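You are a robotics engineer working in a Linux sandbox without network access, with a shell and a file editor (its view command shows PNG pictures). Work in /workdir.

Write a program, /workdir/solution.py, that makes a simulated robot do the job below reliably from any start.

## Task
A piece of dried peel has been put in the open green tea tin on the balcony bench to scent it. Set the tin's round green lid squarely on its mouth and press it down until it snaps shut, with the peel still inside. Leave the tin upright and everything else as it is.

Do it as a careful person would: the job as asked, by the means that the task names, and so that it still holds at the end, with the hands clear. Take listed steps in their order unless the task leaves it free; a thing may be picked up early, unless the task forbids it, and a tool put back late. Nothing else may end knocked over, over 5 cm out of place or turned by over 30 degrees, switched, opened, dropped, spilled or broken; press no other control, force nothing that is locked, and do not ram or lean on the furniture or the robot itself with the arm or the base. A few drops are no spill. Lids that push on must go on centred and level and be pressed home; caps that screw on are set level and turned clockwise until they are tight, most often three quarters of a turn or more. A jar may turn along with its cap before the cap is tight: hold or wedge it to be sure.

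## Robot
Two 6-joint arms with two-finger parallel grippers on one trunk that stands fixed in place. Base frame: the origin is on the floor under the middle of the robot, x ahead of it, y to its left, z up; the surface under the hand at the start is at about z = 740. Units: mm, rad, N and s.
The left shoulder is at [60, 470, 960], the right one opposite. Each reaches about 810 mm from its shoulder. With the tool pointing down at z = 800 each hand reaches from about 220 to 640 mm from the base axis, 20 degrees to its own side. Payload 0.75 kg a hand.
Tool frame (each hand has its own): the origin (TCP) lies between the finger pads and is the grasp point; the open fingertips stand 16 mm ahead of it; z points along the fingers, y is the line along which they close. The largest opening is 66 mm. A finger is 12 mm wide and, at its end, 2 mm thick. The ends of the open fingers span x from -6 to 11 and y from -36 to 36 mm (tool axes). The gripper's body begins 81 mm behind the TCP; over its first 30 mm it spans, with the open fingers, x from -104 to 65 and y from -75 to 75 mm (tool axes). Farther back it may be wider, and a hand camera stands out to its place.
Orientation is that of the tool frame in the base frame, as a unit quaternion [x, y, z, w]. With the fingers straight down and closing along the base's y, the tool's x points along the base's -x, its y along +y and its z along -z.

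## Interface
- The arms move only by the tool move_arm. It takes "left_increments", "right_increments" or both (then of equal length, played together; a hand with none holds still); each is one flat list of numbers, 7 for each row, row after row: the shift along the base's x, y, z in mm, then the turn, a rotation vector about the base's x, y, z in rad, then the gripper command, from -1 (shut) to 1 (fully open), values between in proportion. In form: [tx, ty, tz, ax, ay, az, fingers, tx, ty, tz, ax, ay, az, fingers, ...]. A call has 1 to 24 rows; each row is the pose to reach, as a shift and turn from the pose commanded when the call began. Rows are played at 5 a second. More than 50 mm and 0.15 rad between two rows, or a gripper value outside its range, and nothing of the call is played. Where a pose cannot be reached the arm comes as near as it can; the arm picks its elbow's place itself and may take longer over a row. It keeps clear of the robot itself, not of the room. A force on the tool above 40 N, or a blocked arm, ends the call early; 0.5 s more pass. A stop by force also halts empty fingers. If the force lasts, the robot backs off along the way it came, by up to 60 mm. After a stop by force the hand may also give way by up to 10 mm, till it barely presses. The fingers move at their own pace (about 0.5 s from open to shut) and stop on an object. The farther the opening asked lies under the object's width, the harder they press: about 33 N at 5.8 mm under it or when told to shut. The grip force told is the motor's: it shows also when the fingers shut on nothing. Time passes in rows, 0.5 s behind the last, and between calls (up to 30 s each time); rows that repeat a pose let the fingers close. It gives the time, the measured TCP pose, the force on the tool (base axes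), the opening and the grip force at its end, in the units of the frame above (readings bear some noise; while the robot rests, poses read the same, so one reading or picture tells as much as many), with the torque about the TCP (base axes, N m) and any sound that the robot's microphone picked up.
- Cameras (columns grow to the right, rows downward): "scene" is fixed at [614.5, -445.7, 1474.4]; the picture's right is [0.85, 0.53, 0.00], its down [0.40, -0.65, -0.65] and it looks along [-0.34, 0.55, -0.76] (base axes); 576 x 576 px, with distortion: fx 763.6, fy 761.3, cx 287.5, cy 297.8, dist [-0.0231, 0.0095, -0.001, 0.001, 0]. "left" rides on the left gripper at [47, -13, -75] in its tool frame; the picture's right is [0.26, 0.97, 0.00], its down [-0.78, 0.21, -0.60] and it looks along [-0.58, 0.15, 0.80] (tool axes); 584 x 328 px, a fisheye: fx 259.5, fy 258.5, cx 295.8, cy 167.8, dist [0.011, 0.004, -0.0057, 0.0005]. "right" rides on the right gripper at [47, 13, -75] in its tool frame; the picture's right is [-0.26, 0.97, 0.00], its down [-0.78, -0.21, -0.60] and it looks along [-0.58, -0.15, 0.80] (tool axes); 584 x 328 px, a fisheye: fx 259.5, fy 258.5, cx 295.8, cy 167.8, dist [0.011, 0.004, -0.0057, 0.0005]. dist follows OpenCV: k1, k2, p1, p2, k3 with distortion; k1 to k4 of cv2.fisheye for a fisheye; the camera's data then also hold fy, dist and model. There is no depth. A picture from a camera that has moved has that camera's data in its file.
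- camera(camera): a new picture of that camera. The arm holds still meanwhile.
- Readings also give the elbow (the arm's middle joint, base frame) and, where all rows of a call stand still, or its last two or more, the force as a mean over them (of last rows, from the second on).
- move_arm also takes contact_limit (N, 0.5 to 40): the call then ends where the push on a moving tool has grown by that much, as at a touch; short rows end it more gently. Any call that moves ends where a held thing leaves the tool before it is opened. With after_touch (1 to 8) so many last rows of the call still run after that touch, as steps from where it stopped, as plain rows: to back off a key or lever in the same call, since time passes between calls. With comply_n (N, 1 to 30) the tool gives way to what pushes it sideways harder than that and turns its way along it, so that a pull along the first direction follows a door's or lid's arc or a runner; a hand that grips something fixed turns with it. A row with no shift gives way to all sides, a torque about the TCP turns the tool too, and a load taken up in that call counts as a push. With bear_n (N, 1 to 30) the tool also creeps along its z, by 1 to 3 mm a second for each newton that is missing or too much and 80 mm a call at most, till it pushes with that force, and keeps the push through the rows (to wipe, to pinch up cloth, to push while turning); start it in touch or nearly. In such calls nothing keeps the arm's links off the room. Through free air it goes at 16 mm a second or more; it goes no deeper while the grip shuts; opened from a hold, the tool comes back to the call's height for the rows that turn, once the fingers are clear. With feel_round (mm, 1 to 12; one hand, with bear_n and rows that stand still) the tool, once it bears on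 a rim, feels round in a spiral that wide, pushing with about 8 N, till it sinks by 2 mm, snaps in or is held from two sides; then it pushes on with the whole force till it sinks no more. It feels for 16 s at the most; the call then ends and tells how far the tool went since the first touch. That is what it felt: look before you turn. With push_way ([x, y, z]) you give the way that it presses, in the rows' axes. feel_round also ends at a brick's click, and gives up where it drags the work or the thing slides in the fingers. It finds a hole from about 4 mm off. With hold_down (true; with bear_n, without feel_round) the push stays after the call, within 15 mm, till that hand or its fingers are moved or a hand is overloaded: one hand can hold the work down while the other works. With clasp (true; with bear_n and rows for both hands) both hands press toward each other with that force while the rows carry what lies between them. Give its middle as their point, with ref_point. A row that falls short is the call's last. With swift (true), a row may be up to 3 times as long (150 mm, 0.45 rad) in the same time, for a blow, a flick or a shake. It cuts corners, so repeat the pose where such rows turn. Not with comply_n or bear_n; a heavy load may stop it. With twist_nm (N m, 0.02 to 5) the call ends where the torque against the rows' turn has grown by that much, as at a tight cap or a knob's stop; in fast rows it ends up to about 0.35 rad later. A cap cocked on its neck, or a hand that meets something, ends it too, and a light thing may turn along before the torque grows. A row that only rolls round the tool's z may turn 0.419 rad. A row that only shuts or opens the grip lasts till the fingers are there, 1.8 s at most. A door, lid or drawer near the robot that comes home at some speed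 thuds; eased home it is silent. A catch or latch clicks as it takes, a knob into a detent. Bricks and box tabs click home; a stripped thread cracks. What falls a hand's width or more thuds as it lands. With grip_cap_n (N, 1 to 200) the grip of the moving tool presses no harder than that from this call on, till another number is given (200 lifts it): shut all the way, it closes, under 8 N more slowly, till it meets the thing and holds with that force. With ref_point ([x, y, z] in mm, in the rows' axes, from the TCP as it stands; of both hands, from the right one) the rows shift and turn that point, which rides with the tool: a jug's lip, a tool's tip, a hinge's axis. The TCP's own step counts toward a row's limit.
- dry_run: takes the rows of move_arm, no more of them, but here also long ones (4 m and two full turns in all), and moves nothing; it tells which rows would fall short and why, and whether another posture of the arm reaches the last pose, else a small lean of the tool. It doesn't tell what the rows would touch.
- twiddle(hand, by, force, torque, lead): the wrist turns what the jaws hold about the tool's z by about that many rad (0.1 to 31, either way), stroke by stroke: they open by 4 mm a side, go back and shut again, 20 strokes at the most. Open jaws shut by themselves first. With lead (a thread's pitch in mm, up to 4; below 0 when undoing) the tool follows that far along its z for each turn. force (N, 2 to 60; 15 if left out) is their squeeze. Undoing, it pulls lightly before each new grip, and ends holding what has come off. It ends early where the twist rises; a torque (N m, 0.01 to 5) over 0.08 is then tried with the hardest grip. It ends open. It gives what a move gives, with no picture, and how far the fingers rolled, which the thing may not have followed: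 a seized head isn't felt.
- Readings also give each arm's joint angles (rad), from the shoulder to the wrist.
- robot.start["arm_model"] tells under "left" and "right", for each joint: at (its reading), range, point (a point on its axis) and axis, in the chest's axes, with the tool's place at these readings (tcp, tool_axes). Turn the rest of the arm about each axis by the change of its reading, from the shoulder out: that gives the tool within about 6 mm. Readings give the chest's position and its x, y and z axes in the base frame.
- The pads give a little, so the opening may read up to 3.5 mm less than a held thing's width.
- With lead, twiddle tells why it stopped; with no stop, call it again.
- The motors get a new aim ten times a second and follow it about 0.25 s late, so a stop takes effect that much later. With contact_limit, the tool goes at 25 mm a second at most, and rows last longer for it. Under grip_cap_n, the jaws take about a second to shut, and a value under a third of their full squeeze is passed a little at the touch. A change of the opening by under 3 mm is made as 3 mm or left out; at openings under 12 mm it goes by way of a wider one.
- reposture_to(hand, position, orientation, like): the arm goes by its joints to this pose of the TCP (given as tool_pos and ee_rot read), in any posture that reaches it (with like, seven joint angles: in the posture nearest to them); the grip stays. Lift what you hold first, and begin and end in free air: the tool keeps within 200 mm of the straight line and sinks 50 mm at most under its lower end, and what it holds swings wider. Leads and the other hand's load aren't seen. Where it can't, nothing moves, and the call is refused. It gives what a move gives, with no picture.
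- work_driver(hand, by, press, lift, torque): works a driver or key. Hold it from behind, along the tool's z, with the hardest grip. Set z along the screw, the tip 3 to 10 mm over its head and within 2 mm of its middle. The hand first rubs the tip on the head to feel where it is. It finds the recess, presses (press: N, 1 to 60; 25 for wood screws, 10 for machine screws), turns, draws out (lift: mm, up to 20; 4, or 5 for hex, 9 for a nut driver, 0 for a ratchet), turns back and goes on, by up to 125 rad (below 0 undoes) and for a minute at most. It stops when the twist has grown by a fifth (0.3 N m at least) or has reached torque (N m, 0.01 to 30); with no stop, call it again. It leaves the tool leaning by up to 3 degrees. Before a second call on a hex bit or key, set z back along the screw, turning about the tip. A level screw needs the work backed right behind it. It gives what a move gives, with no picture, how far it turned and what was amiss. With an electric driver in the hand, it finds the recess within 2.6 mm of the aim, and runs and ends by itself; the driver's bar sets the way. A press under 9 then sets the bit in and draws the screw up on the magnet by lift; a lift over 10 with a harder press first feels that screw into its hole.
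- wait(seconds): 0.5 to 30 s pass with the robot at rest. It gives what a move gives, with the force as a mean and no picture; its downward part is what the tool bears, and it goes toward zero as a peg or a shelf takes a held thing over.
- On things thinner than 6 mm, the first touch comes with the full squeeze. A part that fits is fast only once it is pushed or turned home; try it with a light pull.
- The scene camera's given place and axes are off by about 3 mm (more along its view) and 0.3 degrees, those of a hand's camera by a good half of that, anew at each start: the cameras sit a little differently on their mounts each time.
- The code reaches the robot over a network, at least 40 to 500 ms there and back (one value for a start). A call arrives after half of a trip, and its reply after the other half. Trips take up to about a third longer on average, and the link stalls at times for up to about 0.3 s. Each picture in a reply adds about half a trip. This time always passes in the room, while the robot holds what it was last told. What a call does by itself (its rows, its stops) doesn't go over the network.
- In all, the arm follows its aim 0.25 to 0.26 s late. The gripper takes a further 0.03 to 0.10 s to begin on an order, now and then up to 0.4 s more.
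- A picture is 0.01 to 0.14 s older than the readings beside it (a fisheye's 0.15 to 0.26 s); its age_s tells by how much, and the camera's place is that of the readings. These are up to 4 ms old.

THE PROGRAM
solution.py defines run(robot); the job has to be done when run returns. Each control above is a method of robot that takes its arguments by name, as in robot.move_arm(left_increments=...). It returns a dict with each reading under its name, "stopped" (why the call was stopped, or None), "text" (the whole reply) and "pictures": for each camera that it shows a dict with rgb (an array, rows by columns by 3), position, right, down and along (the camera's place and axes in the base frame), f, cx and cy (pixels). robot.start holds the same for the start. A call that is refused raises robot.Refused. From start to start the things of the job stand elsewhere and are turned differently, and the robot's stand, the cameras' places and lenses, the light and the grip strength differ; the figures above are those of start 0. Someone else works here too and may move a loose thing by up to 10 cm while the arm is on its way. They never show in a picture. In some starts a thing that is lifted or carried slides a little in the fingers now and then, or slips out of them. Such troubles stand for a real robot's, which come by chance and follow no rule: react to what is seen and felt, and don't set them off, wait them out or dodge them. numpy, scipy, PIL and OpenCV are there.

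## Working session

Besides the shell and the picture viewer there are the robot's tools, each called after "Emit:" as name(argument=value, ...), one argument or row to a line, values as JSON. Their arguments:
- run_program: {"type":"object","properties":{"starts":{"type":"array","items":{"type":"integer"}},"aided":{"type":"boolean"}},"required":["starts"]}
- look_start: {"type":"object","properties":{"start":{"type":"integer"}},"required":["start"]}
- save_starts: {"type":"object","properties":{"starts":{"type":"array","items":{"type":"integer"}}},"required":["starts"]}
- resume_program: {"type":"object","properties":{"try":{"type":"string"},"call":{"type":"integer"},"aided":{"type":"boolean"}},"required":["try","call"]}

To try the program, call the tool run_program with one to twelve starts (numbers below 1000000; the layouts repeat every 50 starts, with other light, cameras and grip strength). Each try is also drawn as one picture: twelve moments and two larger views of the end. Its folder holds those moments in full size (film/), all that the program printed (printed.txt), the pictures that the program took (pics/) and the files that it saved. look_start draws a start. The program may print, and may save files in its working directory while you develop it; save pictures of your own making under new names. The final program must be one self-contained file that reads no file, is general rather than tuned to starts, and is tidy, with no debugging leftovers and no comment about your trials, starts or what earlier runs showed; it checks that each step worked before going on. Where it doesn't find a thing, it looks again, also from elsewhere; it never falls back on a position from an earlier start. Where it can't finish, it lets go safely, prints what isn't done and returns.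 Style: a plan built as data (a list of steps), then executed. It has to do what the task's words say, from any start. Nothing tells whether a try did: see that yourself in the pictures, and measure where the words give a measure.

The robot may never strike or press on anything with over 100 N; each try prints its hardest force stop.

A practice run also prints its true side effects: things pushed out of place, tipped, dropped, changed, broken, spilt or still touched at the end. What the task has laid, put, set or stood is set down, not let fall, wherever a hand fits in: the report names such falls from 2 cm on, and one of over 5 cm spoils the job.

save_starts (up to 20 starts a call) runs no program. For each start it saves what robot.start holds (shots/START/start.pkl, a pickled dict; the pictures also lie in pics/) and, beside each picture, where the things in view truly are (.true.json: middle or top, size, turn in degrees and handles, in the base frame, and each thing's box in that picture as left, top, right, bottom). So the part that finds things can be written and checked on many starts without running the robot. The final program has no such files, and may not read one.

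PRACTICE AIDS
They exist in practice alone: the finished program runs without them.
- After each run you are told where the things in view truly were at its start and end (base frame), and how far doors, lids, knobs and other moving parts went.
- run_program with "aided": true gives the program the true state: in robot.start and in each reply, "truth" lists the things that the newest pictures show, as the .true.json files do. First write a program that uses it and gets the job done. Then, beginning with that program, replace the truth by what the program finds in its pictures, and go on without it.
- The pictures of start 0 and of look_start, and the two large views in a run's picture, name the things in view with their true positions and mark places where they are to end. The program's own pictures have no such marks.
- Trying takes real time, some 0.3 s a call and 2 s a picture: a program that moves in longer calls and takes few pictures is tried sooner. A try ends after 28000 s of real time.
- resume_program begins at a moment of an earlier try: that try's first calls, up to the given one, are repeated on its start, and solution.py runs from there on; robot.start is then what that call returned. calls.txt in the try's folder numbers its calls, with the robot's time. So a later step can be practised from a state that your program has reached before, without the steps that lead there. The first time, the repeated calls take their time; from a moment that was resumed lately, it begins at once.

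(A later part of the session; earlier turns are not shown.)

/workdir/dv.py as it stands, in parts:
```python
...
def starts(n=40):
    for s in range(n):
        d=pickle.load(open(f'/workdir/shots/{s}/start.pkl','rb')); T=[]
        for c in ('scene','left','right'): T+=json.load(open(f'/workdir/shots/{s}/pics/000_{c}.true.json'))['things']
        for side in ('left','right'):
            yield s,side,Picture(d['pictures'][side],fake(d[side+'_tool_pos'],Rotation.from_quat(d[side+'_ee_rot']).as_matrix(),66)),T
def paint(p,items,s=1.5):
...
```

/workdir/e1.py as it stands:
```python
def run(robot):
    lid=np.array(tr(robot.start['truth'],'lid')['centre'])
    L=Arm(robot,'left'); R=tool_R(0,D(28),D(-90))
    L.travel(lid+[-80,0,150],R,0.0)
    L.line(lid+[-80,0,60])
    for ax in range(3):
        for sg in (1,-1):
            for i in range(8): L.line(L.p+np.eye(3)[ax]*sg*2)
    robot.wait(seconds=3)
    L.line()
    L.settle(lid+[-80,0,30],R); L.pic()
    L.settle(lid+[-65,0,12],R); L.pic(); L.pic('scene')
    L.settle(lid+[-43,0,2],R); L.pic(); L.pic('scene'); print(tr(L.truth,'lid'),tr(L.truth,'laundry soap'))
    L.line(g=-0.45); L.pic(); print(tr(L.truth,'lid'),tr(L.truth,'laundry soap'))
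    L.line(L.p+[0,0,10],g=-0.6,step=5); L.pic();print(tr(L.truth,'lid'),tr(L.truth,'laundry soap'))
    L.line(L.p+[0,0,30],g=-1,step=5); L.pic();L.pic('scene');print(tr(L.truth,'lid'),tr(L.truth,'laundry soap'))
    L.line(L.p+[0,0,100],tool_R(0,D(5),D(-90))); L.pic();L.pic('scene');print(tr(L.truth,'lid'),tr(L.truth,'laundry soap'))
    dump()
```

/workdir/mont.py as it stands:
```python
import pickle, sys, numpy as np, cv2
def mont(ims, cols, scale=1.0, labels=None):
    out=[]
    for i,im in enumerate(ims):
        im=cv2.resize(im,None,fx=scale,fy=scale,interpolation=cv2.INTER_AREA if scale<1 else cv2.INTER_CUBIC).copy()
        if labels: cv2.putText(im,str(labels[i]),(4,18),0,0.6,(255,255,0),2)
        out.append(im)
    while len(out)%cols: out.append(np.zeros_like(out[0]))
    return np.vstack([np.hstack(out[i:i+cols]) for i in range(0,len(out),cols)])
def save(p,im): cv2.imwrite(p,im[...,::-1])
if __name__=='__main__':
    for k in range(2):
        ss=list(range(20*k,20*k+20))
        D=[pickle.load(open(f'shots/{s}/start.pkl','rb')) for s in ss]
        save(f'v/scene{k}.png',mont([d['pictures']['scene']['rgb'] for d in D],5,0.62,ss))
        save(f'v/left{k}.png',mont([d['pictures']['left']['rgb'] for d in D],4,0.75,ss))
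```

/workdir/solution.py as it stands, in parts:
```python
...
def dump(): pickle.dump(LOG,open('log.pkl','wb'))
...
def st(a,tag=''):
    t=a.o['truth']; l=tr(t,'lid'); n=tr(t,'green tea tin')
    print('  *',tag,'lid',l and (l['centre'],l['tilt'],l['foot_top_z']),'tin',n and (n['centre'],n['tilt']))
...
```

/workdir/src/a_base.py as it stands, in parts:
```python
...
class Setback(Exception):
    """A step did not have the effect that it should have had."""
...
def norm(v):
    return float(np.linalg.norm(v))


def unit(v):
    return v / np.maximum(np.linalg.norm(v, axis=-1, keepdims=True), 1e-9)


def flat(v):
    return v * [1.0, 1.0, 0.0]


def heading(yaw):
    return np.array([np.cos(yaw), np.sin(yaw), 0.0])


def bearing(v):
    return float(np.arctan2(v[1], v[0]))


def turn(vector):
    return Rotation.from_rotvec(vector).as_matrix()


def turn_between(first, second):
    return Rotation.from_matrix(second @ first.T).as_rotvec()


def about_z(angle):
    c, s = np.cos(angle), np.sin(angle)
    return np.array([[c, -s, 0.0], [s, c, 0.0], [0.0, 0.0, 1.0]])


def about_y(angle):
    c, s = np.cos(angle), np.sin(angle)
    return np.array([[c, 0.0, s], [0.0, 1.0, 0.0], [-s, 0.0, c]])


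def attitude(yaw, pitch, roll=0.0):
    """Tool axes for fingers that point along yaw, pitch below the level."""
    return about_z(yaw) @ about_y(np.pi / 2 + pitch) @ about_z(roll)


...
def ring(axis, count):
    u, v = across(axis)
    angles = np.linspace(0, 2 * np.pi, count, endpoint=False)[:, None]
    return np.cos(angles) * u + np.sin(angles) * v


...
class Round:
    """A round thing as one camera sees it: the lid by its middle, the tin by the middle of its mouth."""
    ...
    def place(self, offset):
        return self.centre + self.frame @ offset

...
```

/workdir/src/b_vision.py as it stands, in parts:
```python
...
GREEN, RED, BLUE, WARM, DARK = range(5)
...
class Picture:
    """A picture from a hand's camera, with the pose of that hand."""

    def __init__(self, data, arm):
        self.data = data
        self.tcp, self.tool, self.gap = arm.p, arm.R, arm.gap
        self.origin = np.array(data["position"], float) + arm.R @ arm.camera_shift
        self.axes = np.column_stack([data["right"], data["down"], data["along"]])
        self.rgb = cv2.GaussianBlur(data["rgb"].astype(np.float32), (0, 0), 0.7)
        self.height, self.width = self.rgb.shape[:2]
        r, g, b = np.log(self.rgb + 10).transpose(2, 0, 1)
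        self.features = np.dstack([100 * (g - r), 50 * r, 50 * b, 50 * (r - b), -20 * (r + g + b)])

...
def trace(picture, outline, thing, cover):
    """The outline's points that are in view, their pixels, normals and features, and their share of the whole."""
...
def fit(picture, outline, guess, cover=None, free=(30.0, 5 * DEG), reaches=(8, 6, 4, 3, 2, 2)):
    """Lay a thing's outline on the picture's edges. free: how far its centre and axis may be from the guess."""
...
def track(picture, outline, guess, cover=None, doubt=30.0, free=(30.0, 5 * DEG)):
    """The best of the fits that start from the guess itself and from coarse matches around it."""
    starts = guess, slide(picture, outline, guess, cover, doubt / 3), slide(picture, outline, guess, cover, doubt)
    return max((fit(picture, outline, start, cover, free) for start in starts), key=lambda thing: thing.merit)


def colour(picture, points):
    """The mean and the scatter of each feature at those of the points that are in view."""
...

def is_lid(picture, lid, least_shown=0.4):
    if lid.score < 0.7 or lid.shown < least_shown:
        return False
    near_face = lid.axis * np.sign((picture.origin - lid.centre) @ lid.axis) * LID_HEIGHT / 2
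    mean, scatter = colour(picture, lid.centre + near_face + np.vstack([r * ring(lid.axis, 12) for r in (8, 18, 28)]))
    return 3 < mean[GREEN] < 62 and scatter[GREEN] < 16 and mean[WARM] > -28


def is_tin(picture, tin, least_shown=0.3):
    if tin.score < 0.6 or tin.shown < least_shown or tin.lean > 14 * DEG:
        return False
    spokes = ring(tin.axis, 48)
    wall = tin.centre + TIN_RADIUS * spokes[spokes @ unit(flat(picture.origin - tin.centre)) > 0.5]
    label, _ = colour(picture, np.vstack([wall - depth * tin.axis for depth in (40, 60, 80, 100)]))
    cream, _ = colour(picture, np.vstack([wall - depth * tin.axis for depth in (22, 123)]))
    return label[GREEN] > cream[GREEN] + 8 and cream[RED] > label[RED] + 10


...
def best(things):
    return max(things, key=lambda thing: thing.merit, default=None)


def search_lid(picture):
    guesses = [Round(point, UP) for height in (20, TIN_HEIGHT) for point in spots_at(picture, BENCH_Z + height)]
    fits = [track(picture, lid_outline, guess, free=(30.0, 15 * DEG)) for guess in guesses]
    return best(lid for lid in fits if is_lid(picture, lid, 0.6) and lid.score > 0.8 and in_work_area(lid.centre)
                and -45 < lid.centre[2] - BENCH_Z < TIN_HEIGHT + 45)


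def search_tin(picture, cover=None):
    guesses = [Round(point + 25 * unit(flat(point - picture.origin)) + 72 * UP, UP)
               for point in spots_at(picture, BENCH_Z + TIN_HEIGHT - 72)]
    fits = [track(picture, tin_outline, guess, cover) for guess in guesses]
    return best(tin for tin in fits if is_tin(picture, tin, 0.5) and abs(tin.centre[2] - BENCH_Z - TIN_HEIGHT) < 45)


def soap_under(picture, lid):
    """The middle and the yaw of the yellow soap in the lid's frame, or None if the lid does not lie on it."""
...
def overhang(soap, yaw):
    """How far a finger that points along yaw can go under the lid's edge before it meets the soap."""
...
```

```bash
cd /workdir; python - <<'E'
s=open('/workdir/src/b_vision.py').read()
i=s.index('def is_lid('); j=s.index('def is_tin(')
s=s[:i]+'''def is_lid(picture, lid, strict=False):
    if lid.score < (0.8 if strict else 0.65) or lid.shown < (0.6 if strict else 0.35):
        return False
    near_face = lid.axis * np.sign((picture.origin - lid.centre) @ lid.axis) * LID_HEIGHT / 2
    mean, scatter = colour(picture, lid.centre + near_face + np.vstack([r * ring(lid.axis, 12) for r in (8, 18, 28)]))
    if strict:
        return 8 < mean[GREEN] < 58 and scatter[GREEN] < 6.5 and mean[WARM] > -28
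    return mean[GREEN] > 0


'''+s[j:]
s=s.replace("is_lid(picture, lid, 0.6) and lid.score > 0.8 and","is_lid(picture, lid, strict=True) and")
open('/workdir/src/b_vision.py','w').write(s)
E
cat > src/c_arm.py <<'E'

# -------------------------------------------------------------------------------------------------- arms

UPPER_ARM, FOREARM, HAND, ELBOW_CRANK = 305.9, 300.0, 200.0, 0.1974
JOINT_LOW = np.array([-3.054, -1.815, 0.035, -3.054, -1.833, -3.054])
JOINT_HIGH = np.array([3.054, 1.222, 3.107, 3.054, 2.199, 3.054])
STIFFNESS = np.array([43.0, 265.0, 227.0, 10.4, 37.0, 10.4]) * 1e3       # N mm / rad
LEAST_STEP = np.array([1.0, 1.0, 1.5, 6.0, 3.0, 8.0]) * 1e-3             # smaller joint motions are left out


class Arm:
    """One arm. Its soft joints sag and stick, so each aim leads the wanted pose by the sag and the friction."""

    def __init__(self, robot, side):
        self.robot, self.side, self.sign = robot, side, -1 if side == "left" else 1
        self.shoulder = np.array([60.0, -470.0 * self.sign, 960.0])
        self.camera_shift, self.camera_score = np.zeros(3), 0.0
        self.learned = np.zeros((2, 6))         # extra lead of each joint, going down and going up in angle
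        self.heard = ""
        self.read(robot.start)
        self.aim, self.grip = (self.p, self.R), WIDE_OPEN

    def read(self, reply):
        self.p = np.array(reply[f"{self.side}_tool_pos"], float)
        self.R = Rotation.from_quat(reply[f"{self.side}_ee_rot"]).as_matrix()
        self.gap = reply[f"{self.side}_finger_gap"]
        self.force = np.array(reply[f"{self.side}_contact_force"], float)
        self.q = np.delete(reply[f"{self.side}_joint angles"], 2)
        self.heard += f" {reply.get('heard') or ''}"

    def chain(self, q):
        """Elbow, wrist, TCP and tool axes at these joint angles."""
        waist = about_z(self.sign * q[0])
        elbow = self.shoulder + UPPER_ARM * (waist @ about_y(q[1] + ELBOW_CRANK))[:, 2]
        forearm = waist @ about_y(q[1] + q[2])
        wrist = elbow + FOREARM * forearm[:, 2]
        tool = forearm @ about_z(self.sign * q[3]) @ about_y(q[4]) @ about_z(self.sign * q[5])
        return elbow, wrist, wrist + HAND * tool[:, 2], tool

    def postures(self, p, R):
        """The joint angles that give this pose, with the wrist bent one way and the other."""
        reach = p - HAND * R[:, 2] - self.shoulder
        length = norm(reach)
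        if not 60 < length < UPPER_ARM + FOREARM:
            return []
        middle = np.arctan2(norm(flat(reach)), reach[2])
        upper = middle - np.arccos((UPPER_ARM ** 2 + length ** 2 - FOREARM ** 2) / (2 * UPPER_ARM * length))
        fore = middle + np.arccos((FOREARM ** 2 + length ** 2 - UPPER_ARM ** 2) / (2 * FOREARM * length))
        rest = (about_z(bearing(reach)) @ about_y(fore)).T @ R
        return [np.array([self.sign * bearing(reach), upper - ELBOW_CRANK, fore - upper + ELBOW_CRANK,
                          self.sign * np.arctan2(k * rest[1, 2], k * rest[0, 2]),
                          k * np.arccos(np.clip(rest[2, 2], -1, 1)),
                          self.sign * np.arctan2(k * rest[2, 1], -k * rest[2, 0])]) for k in (1, -1)]

    def nearest(self, p, R, q):
        options = self.postures(p, R)
        if not options:
            raise Setback(f"the {self.side} hand cannot reach {np.round(p)}")
        return min(options, key=lambda other: np.abs(other - q).sum())

    @staticmethod
    def strain(q):
        """Zero for an easy posture; it grows near the joints' limits and with a straight elbow or wrist."""
        room = np.minimum(q - JOINT_LOW, JOINT_HIGH - q)
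        if room.min() < 0.06 or q[2] < 0.55:
            return np.inf
        tight = np.r_[(0.3 - room) / 0.15, (1.15 - q[2]) / 0.35, (0.4 - abs(q[4])) / 0.25]
        return float(np.sum(np.maximum(tight, 0) ** 2) + 0.05 * (q[3] ** 2 + q[5] ** 2))

    def ease(self, p, R, bend=0):
        """The least strain at this pose; with bend, only with the wrist bent that way."""
        return min((self.strain(q) for q in self.postures(p, R) if q[4] * bend >= 0), default=np.inf)

    def lead(self, q, way):
        """What the aim must lie beyond the joints q to keep each moving the given way (-1, 1) or at rest (0)."""
        load = 2.28e-5 * np.dot([0.7, 1, 1], [norm(flat(point - self.shoulder)) for point in self.chain(q)[:3]])
        sag = np.array([0, -load, -0.0045, 0, -0.003 * np.cos(q[3]), 0])
        friction = np.array([0.002, 0.75 * load, 0.007, 0.003, 0.004, 0.003])
        return sag + way * friction + (self.learned[0] * (1 - way) + self.learned[1] * (1 + way)) / 2

    def send(self, aims, grips):
        """Play aims given as joint angles. Returns why the arm stopped early, or None."""
        poses, last = [], self.aim
        for q, grip in zip(aims, grips):
            p, R = self.chain(q)[2:]
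            swing = turn_between(last[1], R)
            count = int(max(norm(p - last[0]) / 45, norm(swing) / 0.13)) + 1
            poses += [(last[0] + (p - last[0]) * k / count, turn(swing * k / count) @ last[1], grip)
                      for k in range(1, count + 1)]
            last = p, R
        for first in range(0, len(poses), 24):
            chunk = poses[first:first + 24]
            rows = [[*(p - self.aim[0]), *turn_between(self.aim[1], R), 2 * grip / WIDE_OPEN - 1] for p, R, grip in chunk]
            reply = self.robot.move_arm(**{f"{self.side}_increments": np.ravel(rows).tolist()})
            self.read(reply)
            self.aim, self.grip = chunk[-1][:2], chunk[-1][2]
            if reply["stopped"]:
                self.aim = self.p, self.R
                return reply["stopped"]
        return None

    def follow(self, poses, grips=None, free=True):
        """Move through the poses, one a row. Only moves in free air teach the lead."""
        path = [self.nearest(self.p, self.R, self.q)]
        for p, R in poses:
            path.append(self.nearest(p, R, path[-1]))
        path = np.array(path)
        steps = np.diff(path, axis=0)
        if np.abs(steps).max() > 1.2 or (path < JOINT_LOW).any() or (path > JOINT_HIGH).any():
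            raise Setback(f"the {self.side} arm's joints do not allow this move")
        moving = np.ptp(path, axis=0) > LEAST_STEP
        ways = np.sign(steps) * moving
        grips = [self.grip] * len(poses) if grips is None else list(grips)
        aims = [q + self.lead(q, way) for q, way in zip([*path, path[-1]], [ways[0], *ways, ways[-1]])]
        stopped = self.send(aims, [self.grip, *grips, grips[-1]])
        if stopped:
            raise Setback(stopped)
        if free:
            missed = (path[-1] - self.nearest(self.p, self.R, self.q)) * moving * (ways[0] == ways[-1])
            side, joints = (ways[-1] > 0).astype(int), np.arange(6)
            self.learned[side, joints] = np.clip(self.learned[side, joints] + 0.5 * missed, -0.012, 0.012)

    def glide(self, p, R=None, grip=None, pace=25.0, free=True):
        """A straight move at pace mm a row."""
        R = self.R if R is None else R
        swing = turn_between(self.R, R)
        count = int(max(norm(p - self.p) / pace, norm(swing) / min(0.012 * pace, 0.11))) + 1
        poses = [(self.p + (p - self.p) * k / count, turn(swing * k / count) @ self.R) for k in range(1, count + 1)]
        self.follow(poses, None if grip is None else [grip] * count, free)

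    def settle(self, p, R=None, grip=None, pace=15.0, within=1.3):
        """A straight move, and small further ones until the reading is there."""
        R = self.R if R is None else R
        for _ in range(4):
            self.glide(p, R, grip, pace)
            if norm(p - self.p) < within:
                break

    def set_grip(self, *grips):
        self.follow([(self.p, self.R)] * len(grips), grips, free=False)

    def bear(self, p, R, force):
        """Push at pose p, R with this force by winding up each joint as far as its share of the load asks."""
        q = self.nearest(p, R, self.q)
        levers = np.array([self.chain(q + 1e-4 * e)[2] - self.chain(q)[2] for e in np.eye(6)]) / 1e-4
        aim = q + self.lead(q, np.zeros(6)) + levers @ force / STIFFNESS
        return self.send([aim] * 3, [self.grip] * 3)

    def swing_to(self, p, R):
        """A long move by the joints, in free air, to the easiest posture for the pose."""
        q = min(self.postures(p, R), key=self.strain, default=None)
        if q is None:
            raise Setback(f"the {self.side} hand cannot reach {np.round(p)}")
        aim = self.chain(q + self.lead(q, np.sign(q - self.q)))[2:]
        reply = self.robot.reposture_to(hand=self.side, position=aim[0].tolist(), like=np.insert(q, 2, 0).tolist(),
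                                        orientation=Rotation.from_matrix(aim[1]).as_quat().tolist())
        self.read(reply)
        self.aim = (self.p, self.R) if reply["stopped"] else aim
        if reply["stopped"]:
            raise Setback(reply["stopped"])

    def look(self):
        """A new picture. The open fingers in it show where the camera truly sits on the hand."""
        data = self.robot.camera(camera=self.side)["pictures"][self.side]
        picture = Picture(data, self)
        if self.gap > WIDE_OPEN - 1 and self.camera_score < 0.95:
            hand = track(picture, finger_outline, Round(self.p, UP), doubt=8.0, free=(3.0, 1e-4))
            if hand.score > max(self.camera_score, 0.75):
                self.camera_shift, self.camera_score = self.camera_shift - (hand.centre - self.p) @ self.R, hand.score
                picture = Picture(data, self)
        return picture

E
cat > src/d_job.py <<'E'

# --------------------------------------------------------------------------------------------------- job

FINGER_X = 2.0                          # the middle of a fingertip along the tool's x
PINCH_DEPTH = 8.5                       # how far the fingers go in from the lid's edge
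PINCH_PITCH, CARRY_PITCH, LAY_PITCH = 26 * DEG, 14 * DEG, 4 * DEG
WALL_MARGIN = 4.0                       # between the lower fingertip and the tin as the lid is let go
HAND_BOXES = np.array([[[-20, -35, -81], [20, 35, 16]], [[-104, -75, -150], [75, 75, -70]], [[-45, -45, -250], [45, 45, -150]]])


def clearance(p, R, tin):
    """The least distance between a hand at this pose and the tin."""
    wall = np.vstack([tin.centre + TIN_RADIUS * ring(UP, 16) - depth * UP for depth in np.linspace(0, TIN_HEIGHT, 5)])
    local = ((wall - p) @ R)[:, None]
    return float(np.linalg.norm(local - np.clip(local, HAND_BOXES[:, 0], HAND_BOXES[:, 1]), axis=-1).min())


def holding(point, R, tool_point):
    """The pose that brings a point of the tool to a point of the room."""
    return point - R @ tool_point, R


class Job:
    """The steps of the job. tin and lid are their latest sightings, soap is what the lid lies on."""

    def __init__(self, robot):
        self.arms = [Arm(robot, "left"), Arm(robot, "right")]
        self.tin = self.lid = self.soap = None
        self.carrier = self.presser = self.watcher = None

    @property
    def snapped(self):
        return any("snap" in arm.heard for arm in self.arms)

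    def other(self, arm):
        return self.arms[arm is self.arms[0]]

    # ---- looking

    def survey(self):
        """Find the tin and the lid from above, from as many places as it takes."""
        self.tin = self.lid = self.soap = None
        for x, y, pitch in ((290, 150, 58), (300, 150, 76), (340, 190, 50), (330, 290, 64), (230, 170, 88)):
            for arm in self.arms:
                arm.swing_to(np.array([x, -arm.sign * y, 1070.0]), attitude(0, pitch * DEG))
                if arm.grip < WIDE_OPEN:
                    arm.set_grip(WIDE_OPEN, WIDE_OPEN)
            for picture in [arm.look() for arm in self.arms]:
                lid = search_lid(picture)
                if lid is not None and lid is best(filter(None, [lid, self.lid])):
                    self.lid, self.soap = lid, soap_under(picture, lid)
                self.tin = best(filter(None, [self.tin, search_tin(picture, lid)]))
            if self.tin and self.lid and min(self.tin.shown, self.lid.shown) > 0.75:
                return
        if not (self.tin and self.lid):
            raise Setback(f"the {'lid' if self.tin else 'tin'} is not in sight")

    def see_lid(self, picture, doubt=30.0):
        lid = track(picture, lid_outline, self.lid, doubt=doubt, free=(30.0, 8 * DEG))
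        lid = lid if is_lid(picture, lid) else search_lid(picture)
        if lid is None:
            raise Setback("the lid is not where it was")
        self.lid = lid
        return lid

    def see_tin(self, picture, cover, doubt=30.0):
        tin = track(picture, tin_outline, self.tin, cover, doubt)
        tin = tin if is_tin(picture, tin) else search_tin(picture, cover)
        if tin is None:
            raise Setback("the tin is not where it was")
        self.tin = tin
        return tin

    def see_held_lid(self, arm, picture):
        """The lid between the fingers; it droops from them by an angle that varies."""
        down, ahead = -arm.sign * arm.R[:, 1], arm.R[:, 2]
        edge = arm.p + arm.R @ [FINGER_X, 0, TIP_Z - PINCH_DEPTH]
        guesses = [Round(edge + LID_RADIUS * (np.cos(droop) * ahead + np.sin(droop) * down),
                         np.sin(droop) * ahead - np.cos(droop) * down) for droop in np.array([4, 12, 20, 28]) * DEG]
        lid = best(fit(picture, lid_outline, guess, free=(4.0, 8 * DEG), reaches=(12, 8, 6, 4, 3, 2, 2)) for guess in guesses)
        if not 3 < arm.gap < 14 or lid.score < 0.5:
            raise Setback("the lid is not in the fingers")
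        return lid

    # ---- choosing an arm and a way to come in

    def lay_yaw(self, arm, bend):
        """The cost and the yaw of the easiest way for this arm to lay the lid on the tin."""
        options = []
        for yaw in np.arange(-80, 81, 5) * DEG:
            R = attitude(yaw, LAY_PITCH, arm.sign * np.pi / 2)
            places = (self.tin.centre - back * heading(yaw) + height * UP for back, height in ((50, 5), (110, 70)))
            options.append((sum(arm.ease(p, R, bend) for p in places) + 1.5 * yaw ** 2, yaw))
        return min(options)

    def pinch_way(self):
        """The arm and the yaw that suit both the lid's overhang and the way on to the tin."""
        options = []
        for arm in self.arms:
            onward = {bend: self.lay_yaw(arm, bend)[0] for bend in (-1, 1)}
            for yaw in np.arange(-100, 101, 5) * DEG:
                R, room = attitude(yaw, PINCH_PITCH, arm.sign * np.pi / 2), overhang(self.soap, yaw)
                p = self.lid.centre - 50 * heading(yaw) + 8 * UP
                q = min(arm.postures(p, R), key=arm.strain, default=None)
                if q is None or room < PINCH_DEPTH + 2:
                    continue
                near = min(clearance(p - back * R[:, 2], R, self.tin) for back in (0, 70))
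                if near > 10:
                    cost = arm.strain(q) + onward[np.sign(q[4])] + 1.5 * yaw ** 2
                    options.append((cost + 0.3 * max(15 - room, 0) + 0.1 * max(35 - near, 0), yaw, arm))
        cost, yaw, arm = min(options, key=lambda option: option[0], default=(np.inf, 0, None))
        if not np.isfinite(cost):
            raise Setback("no hand can get at the lid's edge")
        return arm, yaw

    def overhead(self, arm):
        """The steepest attitude in which this arm can work all round the tin's mouth, and its pitch."""
        yaw = bearing(self.tin.centre - arm.shoulder)
        for pitch in np.arange(72, 20, -3) * DEG:
            R = attitude(yaw, pitch)
            if arm.ease(self.tin.centre + 40 * heading(yaw) + 20 * UP, R) < 2:
                break
        return R, pitch

    def park(self, arm):
        arm.swing_to(np.array([290.0, -arm.sign * 380.0, 1080.0]), attitude(arm.sign * 20 * DEG, 75 * DEG))

    # ---- the steps

    def pinch(self):
        """Take the lid by its overhang, one finger over it and one under it, and lift it."""
        arm, yaw = self.pinch_way()
        level = attitude(yaw, PINCH_PITCH, arm.sign * np.pi / 2)

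        def pose(back):
            edge = self.lid.place(-LID_RADIUS * heading(yaw) - LID_HEIGHT / 2 * UP)
            return holding(edge, self.lid.frame @ level, [FINGER_X, -arm.sign * 9, TIP_Z - PINCH_DEPTH + back])

        self.park(self.other(arm))
        self.lid = Round(self.lid.centre, UP)
        arm.swing_to(flat(pose(70)[0]) + (BENCH_Z + 250) * UP, level)
        arm.glide(pose(70)[0] + 50 * UP, level)
        self.see_lid(arm.look())
        for back in (60, 28, 12):
            for _ in range(3):
                expected = self.lid.centre
                arm.settle(*pose(back), grip=30 if back < 30 else None, within=3 if back > 12 else 1.3)
                miss = norm(self.see_lid(arm.look(), doubt=15).centre - expected)
                if miss > 25:
                    raise Setback("the lid has been moved")
                if miss < 3 + back / 6:
                    break
        arm.settle(*pose(0), pace=4)
        self.see_lid(arm.look(), doubt=10)
        if norm(pose(0)[0] - arm.p) > 2:
            arm.settle(*pose(0), pace=4)
        arm.set_grip(22, 16)
        contact = np.array([FINGER_X, 0, TIP_Z - PINCH_DEPTH])
        edge, frame = arm.p + arm.R @ contact, self.lid.frame
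        rises = ((4, 23, 16), (8, 20, 16), (11, 17, 12.5), (14, 14, 9), (16, 14, 0), (18, 14, 0), (24, 14, 0))
        arm.follow([holding(edge + rise * UP, frame @ attitude(yaw, pitch * DEG, arm.sign * np.pi / 2), contact)
                    for rise, pitch, _ in rises], [grip for *_, grip in rises], free=False)
        self.carrier = arm
        arm.glide(flat(arm.p + 15 * unit(arm.p - self.tin.centre)) + (BENCH_Z + TIN_HEIGHT + 80) * UP, pace=15)
        self.see_held_lid(arm, arm.look())

    def lay(self):
        """Lay the lid on the mouth with the lower fingertip just outside the tin, and let go."""
        arm = self.carrier
        cost, yaw = self.lay_yaw(arm, np.sign(arm.q[4]))
        if not np.isfinite(cost):
            raise Setback("the tin is out of reach")
        ahead, aside, roll = heading(yaw), heading(yaw + np.pi / 2), arm.sign * np.pi / 2
        tip = np.array([FINGER_X, -arm.sign * 4, TIP_Z])
        arm.glide(flat(self.tin.centre - 110 * ahead) + (BENCH_Z + TIN_HEIGHT + 80) * UP, attitude(yaw, CARRY_PITCH, roll), pace=18)

        def sight(doubt):
            picture = arm.look()
            lid, before = self.see_held_lid(arm, picture), self.tin.centre
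            miss = norm(self.see_tin(picture, lid, doubt).centre - before)
            return (lid.centre - arm.p) @ arm.R, lid.axis @ arm.R, miss

        def pose(back, height):
            R = self.tin.frame @ attitude(yaw, LAY_PITCH, roll)
            lid, axis = (R @ (centre - tip)) @ self.tin.frame, (R @ normal) @ self.tin.frame
            off_centre = TIN_RADIUS + WALL_MARGIN - lid @ ahead
            lowest = lid[2] - LID_HEIGHT / 2 - (axis @ ahead) * np.clip(34 - 1.2 * off_centre, 15, 43)
            spot = -(TIN_RADIUS + WALL_MARGIN + back) * ahead - (lid @ aside) * aside + (height - lowest) * UP
            return holding(self.tin.place(spot), R, tip)

        self.tin = Round(self.tin.centre, UP)
        centre, normal, _ = sight(30)
        for back, height in ((15, 45), (3, 22), (0, 9)):
            for _ in range(3):
                arm.settle(*pose(back, height), within=1.3 + height / 15)
                centre, normal, miss = sight(15)
                if miss > 20:
                    arm.glide(arm.p + 60 * UP)
                    raise Setback("the tin has been moved")
                if miss < 1.5 + height / 5:
                    break
        arm.glide(*pose(0, -1), pace=3, free=False)
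        arm.set_grip(9, 12.5, 16, 20, 25, 32, 40, 50)
        self.carrier = None
        self.lid = Round(self.tin.place(-8 * ahead + 3 * UP), self.tin.axis)
        arm.glide(arm.p - 35 * ahead + 5 * UP, pace=6, free=False)
        arm.glide(arm.p - 50 * ahead + 50 * UP, grip=WIDE_OPEN)
        self.see_lid_on_tin(arm.look())
        arm.glide(flat(arm.p - 20 * ahead) + (BENCH_Z + 260) * UP)

    def see_lid_on_tin(self, picture):
        """The lid's offset and tilt from the tin's mouth in one picture, and the weight that they deserve."""
        lid = self.see_lid(picture)
        tin = self.see_tin(picture, lid)
        if norm(lid.centre - tin.centre) > 45:
            raise Setback("the lid is not on the tin")
        sight = unit(tin.centre - picture.origin)
        floor = np.diag(np.repeat([0.3, 0.3 * DEG], 3) ** 2)
        floor[:3, :3] += np.outer(sight, sight) * (0.012 * norm(tin.centre - picture.origin)) ** 2
        return np.r_[tin.local(lid.centre), lid.axis @ tin.frame], np.linalg.inv(4 * (lid.spread + tin.spread) + floor)

    def viewpoint(self, arm, back, height):
        yaw = bearing(self.tin.centre - arm.shoulder)
        R = attitude(yaw, (68 - back / 20) * DEG)
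        places = [flat(self.tin.centre - more * heading(yaw)) + (BENCH_Z + TIN_HEIGHT + height) * UP for more in range(back, 420, 15)]
        return next((p for p in places if arm.ease(p, R) < 2), places[-1]), R

    def take_posts(self):
        """The arm that can stand steepest over the tin will nudge and press; the other watches from the side."""
        self.presser = max(self.arms, key=lambda arm: (self.overhead(arm)[1], -norm(self.tin.centre - arm.shoulder)))
        self.watcher = self.other(self.presser)
        self.watcher.swing_to(*self.viewpoint(self.watcher, 230, 110))
        p, R = self.viewpoint(self.presser, 115, 60)
        self.presser.swing_to(p + 70 * UP, R)

    def measure_seat(self):
        """The lid's offset from the middle of the mouth and its axis, from both hands' cameras together."""
        self.presser.glide(*self.viewpoint(self.presser, 115, 60), grip=WIDE_OPEN)
        views = [self.see_lid_on_tin(arm.look()) for arm in (self.watcher, self.presser)]
        seat = np.linalg.solve(sum(weight for _, weight in views), sum(weight @ state for state, weight in views))
        return seat[:3], unit(seat[3:])

    def hover(self):
        """Bring the shut fingertips over the middle of the lid and see the lid from there."""
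        arm, R = self.presser, self.overhead(self.presser)[0]
        for height in (40, 22):
            arm.settle(*holding(self.lid.centre + height * UP, R, [FINGER_X, 0, TIP_Z]), grip=0, within=3)
            expected = self.lid.centre
            if norm(self.see_lid(arm.look(), doubt=15).centre - expected) > 20:
                raise Setback("the tin has been moved")
        return R

    def nudge(self, offset, axis):
        """A lid off its seat hangs down where it juts out: push that edge toward the middle of the mouth."""
        way = -self.tin.frame @ unit(flat(offset) + flat(axis) / DEG)
        arm, R = self.presser, self.hover()
        corners = np.array([[FINGER_X + x, y, TIP_Z - 6] for x in (-7, 7) for y in (-3.5, 3.5)])
        corner = corners[np.argmax(corners @ R.T @ way)]
        edge = self.lid.centre - LID_RADIUS * way - (LID_RADIUS * norm(flat(axis)) + 1) * self.tin.axis
        arm.glide(*holding(edge - 13 * way + 24 * UP, R, corner), pace=15)
        arm.settle(*holding(edge - 13 * way, R, corner), pace=8, within=2.5)
        arm.settle(*holding(edge - 5 * way, R, corner), pace=3)
        arm.glide(*holding(edge + (norm(flat(offset)) + 3) * way, R, corner), pace=1.5, free=False)
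        arm.glide(arm.p - 12 * way, R, pace=4, free=False)
        arm.glide(arm.p + 45 * UP, R, pace=15)

    def centre(self):
        """Nudge the lid until it lies level in its seat."""
        for _ in range(8):
            offset, axis = self.measure_seat()
            if norm(flat(axis)) < 2.2 * DEG and norm(flat(offset)) < 2.0 and offset[2] < 3.0:
                return
            self.nudge(offset, axis)
        raise Setback("the lid does not settle on the mouth")

    def press(self):
        """Press on the middle of the lid, harder and harder, until it snaps."""
        arm, R = self.presser, self.hover()
        top = self.lid.centre + LID_HEIGHT / 2 * self.lid.axis
        arm.settle(*holding(top + 7 * UP, R, [FINGER_X, 0, TIP_Z]), pace=6, within=2)
        spot, _ = holding(top - UP, R, [FINGER_X, 0, TIP_Z])
        arm.glide(spot, R, pace=3, free=False)
        for force in range(6, 62, 4):
            stopped = arm.bear(flat(spot) + arm.p[2] * UP, R, -force * UP)
            if stopped or self.snapped or norm(arm.p - spot) > 12:
                break
        arm.glide(arm.p + 45 * UP, R, pace=10, free=False)
        if not self.snapped:
            raise Setback("the lid has not snapped")

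    def check(self):
        offset, axis = self.measure_seat()
        if norm(flat(axis)) > 2.5 * DEG or norm(flat(offset)) > 2.5:
            raise Setback("the lid does not sit square")

    def withdraw(self):
        """Raise the hands clear of everything on the bench."""
        for arm in self.arms:
            if arm.p[2] < BENCH_Z + 250:
                arm.glide(flat(arm.p - 30 * unit(flat(arm.R[:, 2]))) + (BENCH_Z + 260) * UP, free=False)


def run(robot):
    job = Job(robot)
    try:
        for step in (Job.survey, Job.pinch, Job.lay, Job.take_posts, Job.centre, Job.press, Job.check):
            step(job)
    except Setback as setback:
        print(setback)
    job.withdraw()
E
cat > src/z_dev.py <<'E'


# ======== DEV ONLY
import pickle as _pk, traceback as _tb, time as _time
np.set_printoptions(precision=1, suppress=True, linewidth=200)
_LOG=[]; _S={'truth':{},'t':0,'depth':0}; _OUT=[]
def say(*a): _OUT.append(' '.join(str(x) for x in a))
def _state():
    T=_S['truth']; l=T.get('lid'); n=T.get('green tea tin'); s=T.get('laundry soap')
    f=lambda t:t and f"{[int(v) for v in t['centre']]}/{t['tilt']}"
    return f"t={_S['t']:.0f} lid {f(l)} tin {f(n)}" if T else f"t={_S['t']:.0f}"
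class _Spy:
    def __init__(s,r): s.r=r; s.start=r.start; s.Refused=r.Refused; s.n=0
    def __getattr__(s,k):
        def call(**kw):
            o=getattr(s.r,k)(**kw); s.n+=1; _S['n']=s.n
            for t in o.get('truth') or []: _S['truth'][t['name']]=t
            _S['t']=o.get('time_s',_S['t'])
            if o.get('stopped') or o.get('heard'): say('   !!',s.n,o.get('stopped'),o.get('heard'))
            if k!='camera': _LOG.append(('call',s.n,k,kw,{a:b for a,b in o.items() if a not in('pictures','text','truth')},dict(_S['truth'])))
            return o
        return call
_look=Arm.look
def _look2(s):
    p=_look(s); p.n=_S['n']; _LOG.append(('pic',p.n,s.side,p.data,s.p,s.R,s.gap,s.camera_shift,dict(_S['truth']))); return p
Arm.look=_look2
def _fmt(v):
    if isinstance(v,Round): return f"R({v.centre} ax{v.axis[:2]/DEG} s{v.score:.2f} v{v.shown:.2f})"
    if isinstance(v,Arm): return v.side
    if isinstance(v,Picture): return f"pic{v.n}"
    if isinstance(v,np.ndarray): return str(v if v.ndim==1 and np.abs(v).max()>1.01 else v/DEG if v.ndim==1 else '')
    if isinstance(v,tuple): return '('+','.join(_fmt(x) for x in v)+')'
    if isinstance(v,float): return f'{v:.2f}'
    return str(v)
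def _wrap(cls,name):
    f=getattr(cls,name)
    def g(s,*a,**k):
        if not name.startswith(('see','pinch_way','measure')): say('>',name,'call',_S.get('n'))
        try: r=f(s,*a,**k)
        except Exception as e: say('  X',name,_fmt(a),repr(e),_state()); raise
        if name.startswith('see') and isinstance(r,Round): _LOG.append(('fit',[x.n for x in a if isinstance(x,Picture)][0],name,r.centre,r.axis))
        if name=='see_held_lid': A=a[0]; say('   held',a[1].n,(r.centre-A.p)@A.R,(r.axis@A.R)/DEG,f's{r.score:.2f} v{r.shown:.2f} gap {A.gap}',_state())
        else: say('   ',name,_fmt(a),_fmt(r),_state())
        if name=='survey': say('    ',_fmt(s.tin),_fmt(s.lid),_fmt(s.soap),[(a.camera_shift,round(a.camera_score,2)) for a in s.arms])
        return r
    setattr(cls,name,g)
for _n,_v in list(vars(Job).items()):
    if callable(_v) and _n not in ('__init__','other','lay_yaw','overhead','viewpoint','park') and not _n.startswith('_'): _wrap(Job,_n)
_bear=Arm.bear
def _bear2(s,p,R,F):
    r=_bear(s,p,R,F); say('    bear',F[2],s.p,s.force,_state()); return r
Arm.bear=_bear2
_run=run
def run(robot):
    t0=_time.process_time()
    try: _run(_Spy(robot))
    except Exception: say(_tb.format_exc()); print(_tb.format_exc()[-600:])
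    print('END',_state(),'cpu',round(_time.process_time()-t0),'nudges',sum(l.startswith('> nudge') for l in _OUT),'surveys',sum(l.startswith('> survey') for l in _OUT))
    _pk.dump(_LOG,open('log.pkl','wb')); open('trace.txt','w').write('\n'.join(_OUT)+'\n')
E
cat > mk.sh <<'E'
#!/bin/bash
cd /workdir; if [ "$1" = final ]; then cat src/[a-y]_*.py > solution.py; else cat src/[a-z]_*.py > solution.py; fi; python -m py_compile solution.py && wc -l solution.py
E
chmod +x mk.sh; ./mk.sh
```

```text
948 solution.py
```

Emit:
run_program(
  starts=[0,3],
  aided=true,
)

```text
start 0: the program ran to its end; ended at 4 s after 4 calls; force stops 0; side effects: none; picture: runs/015_start0/film.png
truly, at the start (base frame, mm): green tea tin middle [480.0, -133.0, 803.0], turned 90.0 degrees; lid middle [460.0, 80.0, 777.0], turned 90.0 degrees; laundry soap middle [460.0, 80.0, 756.0], turned 90.0 degrees; clothes peg middle [300.0, -413.0, 745.0], turned 120.0 degrees; clothes peg middle [529.0, -387.0, 749.0], turned 89.0 degrees; iron heat dial middle [380.0, 395.0, 819.0], turned to 0.0 degrees (shut 0.0, open 270.0); clothes peg middle [554.0, -373.0, 749.0], turned 89.0 degrees; mill water cup middle [410.0, -520.0, 783.0], turned 90.0 degrees; clothes peg middle [579.0, -378.0, 749.0], turned 90.0 degrees; soaked bean cup middle [300.0, -540.0, 783.0], turned 90.0 degrees; iron middle [380.0, 380.0, 816.0], turned 90.0 degrees; clothes peg middle [554.0, -444.0, 749.0], turned 91.0 degrees; clothes peg middle [605.0, -380.0, 749.0], turned 91.0 degrees
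truly, at the end (base frame, mm): green tea tin middle [480.0, -133.0, 803.0], turned 90.0 degrees; lid middle [460.0, 80.0, 777.0], turned 90.0 degrees; laundry soap middle [460.0, 80.0, 756.0], turned 90.0 degrees; iron heat dial middle [380.0, 395.0, 819.0], turned to 0.0 degrees (shut 0.0, open 270.0); iron middle [380.0, 380.0, 816.0], turned 90.0 degrees; clothes peg middle [300.0, -413.0, 745.0], turned 120.0 degrees
truly, parts that move: iron heat dial turns from 0 (shut) to 270 (open) degrees: 0 at the start, 0 to 0 on the way, 0 at the end
n pinch
    arm, yaw = self.pinch_way()
               ~~~~~~~~~~~~~~^^
  File "solution.py", line 928, in g
    try: r=f(s,*a,**k)
           ~^^^^^^^^^^
  File "solution.py", line 681, in pinch_way
    R, room = attitude(yaw, PINCH_PITCH, arm.sign * np.pi / 2), overhang(self.soap, yaw)
                                                                ~~~~~~~~^^^^^^^^^^^^^^^^
  File "solution.py", line 405, in overhang
    free &= (np.abs((tips - soap[0]) @ about_z(soap[1]))[:, :2] > SOAP_SIZE[:2] / 2).any(1)
                            ~~~~^^^
TypeError: 'NoneType' object is not subscriptable

END t=3 lid [460, 80, 777]/0 tin [480, -133, 803]/0 cpu 8 nudges 0 surveys 1

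start 3: the program ran to its end; ended at 61 s after 35 calls; force stops 0; side effects: none; picture: runs/015_start3/film.png
truly, at the start (base frame, mm): green tea tin middle [530.0, -208.0, 803.0], turned 90.0 degrees; clothes peg middle [350.0, -488.0, 745.0], turned 120.0 degrees; mill water cup middle [460.0, -570.0, 783.0], turned 90.0 degrees; clothes peg middle [579.0, -462.0, 749.0], turned 89.0 degrees; soaked bean cup middle [350.0, -590.0, 783.0], turned 90.0 degrees; clothes peg middle [604.0, -448.0, 749.0], turned 89.0 degrees; dried peel middle [530.0, -208.0, 749.0], turned 90.0 degrees; lid middle [510.0, 30.0, 777.0], turned 90.0 degrees; clothes peg middle [629.0, -453.0, 749.0], turned 90.0 degrees; clothes peg middle [604.0, -519.0, 749.0], turned 91.0 degrees; laundry soap middle [510.0, 30.0, 756.0], turned 90.0 degrees; clothes peg middle [655.0, -455.0, 749.0], turned 91.0 degrees; clothes peg middle [629.0, -521.0, 749.0], turned 92.0 degrees; peg basket middle [650.0, -518.0, 765.0], turned 90.0 degrees; clothes peg middle [680.0, -449.0, 749.0], turned 90.0 degrees; clothes peg middle [655.0, -527.0, 749.0], turned 88.0 degrees
truly, at the end (base frame, mm): green tea tin middle [530.0, -208.0, 803.0], turned 90.0 degrees; lid middle [355.0, -184.0, 745.0], turned 162.0 degrees; iron heat dial middle [430.0, 345.0, 819.0], turned to 0.0 degrees (shut 0.0, open 270.0); dried peel middle [530.0, -208.0, 749.0], turned 90.0 degrees; iron middle [430.0, 330.0, 816.0], turned 90.0 degrees; laundry soap middle [507.0, 29.0, 756.0], turned 91.0 degrees; clothes peg middle [350.0, -488.0, 745.0], turned 120.0 degrees; mill water cup middle [460.0, -570.0, 783.0], turned 90.0 degrees; clothes peg middle [629.0, -453.0, 749.0],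 turned 90.0 degrees; soaked bean cup middle [350.0, -590.0, 783.0], turned 90.0 degrees
truly, parts that move: iron heat dial turns from 0 (shut) to 270 (open) degrees: 0 at the start, 0 to 0 on the way, 0 at the end
the lid is not where it was
END t=60 lid [355, -184, 745]/180 tin [530, -208, 803]/0 cpu 11 nudges 0 surveys 1
```

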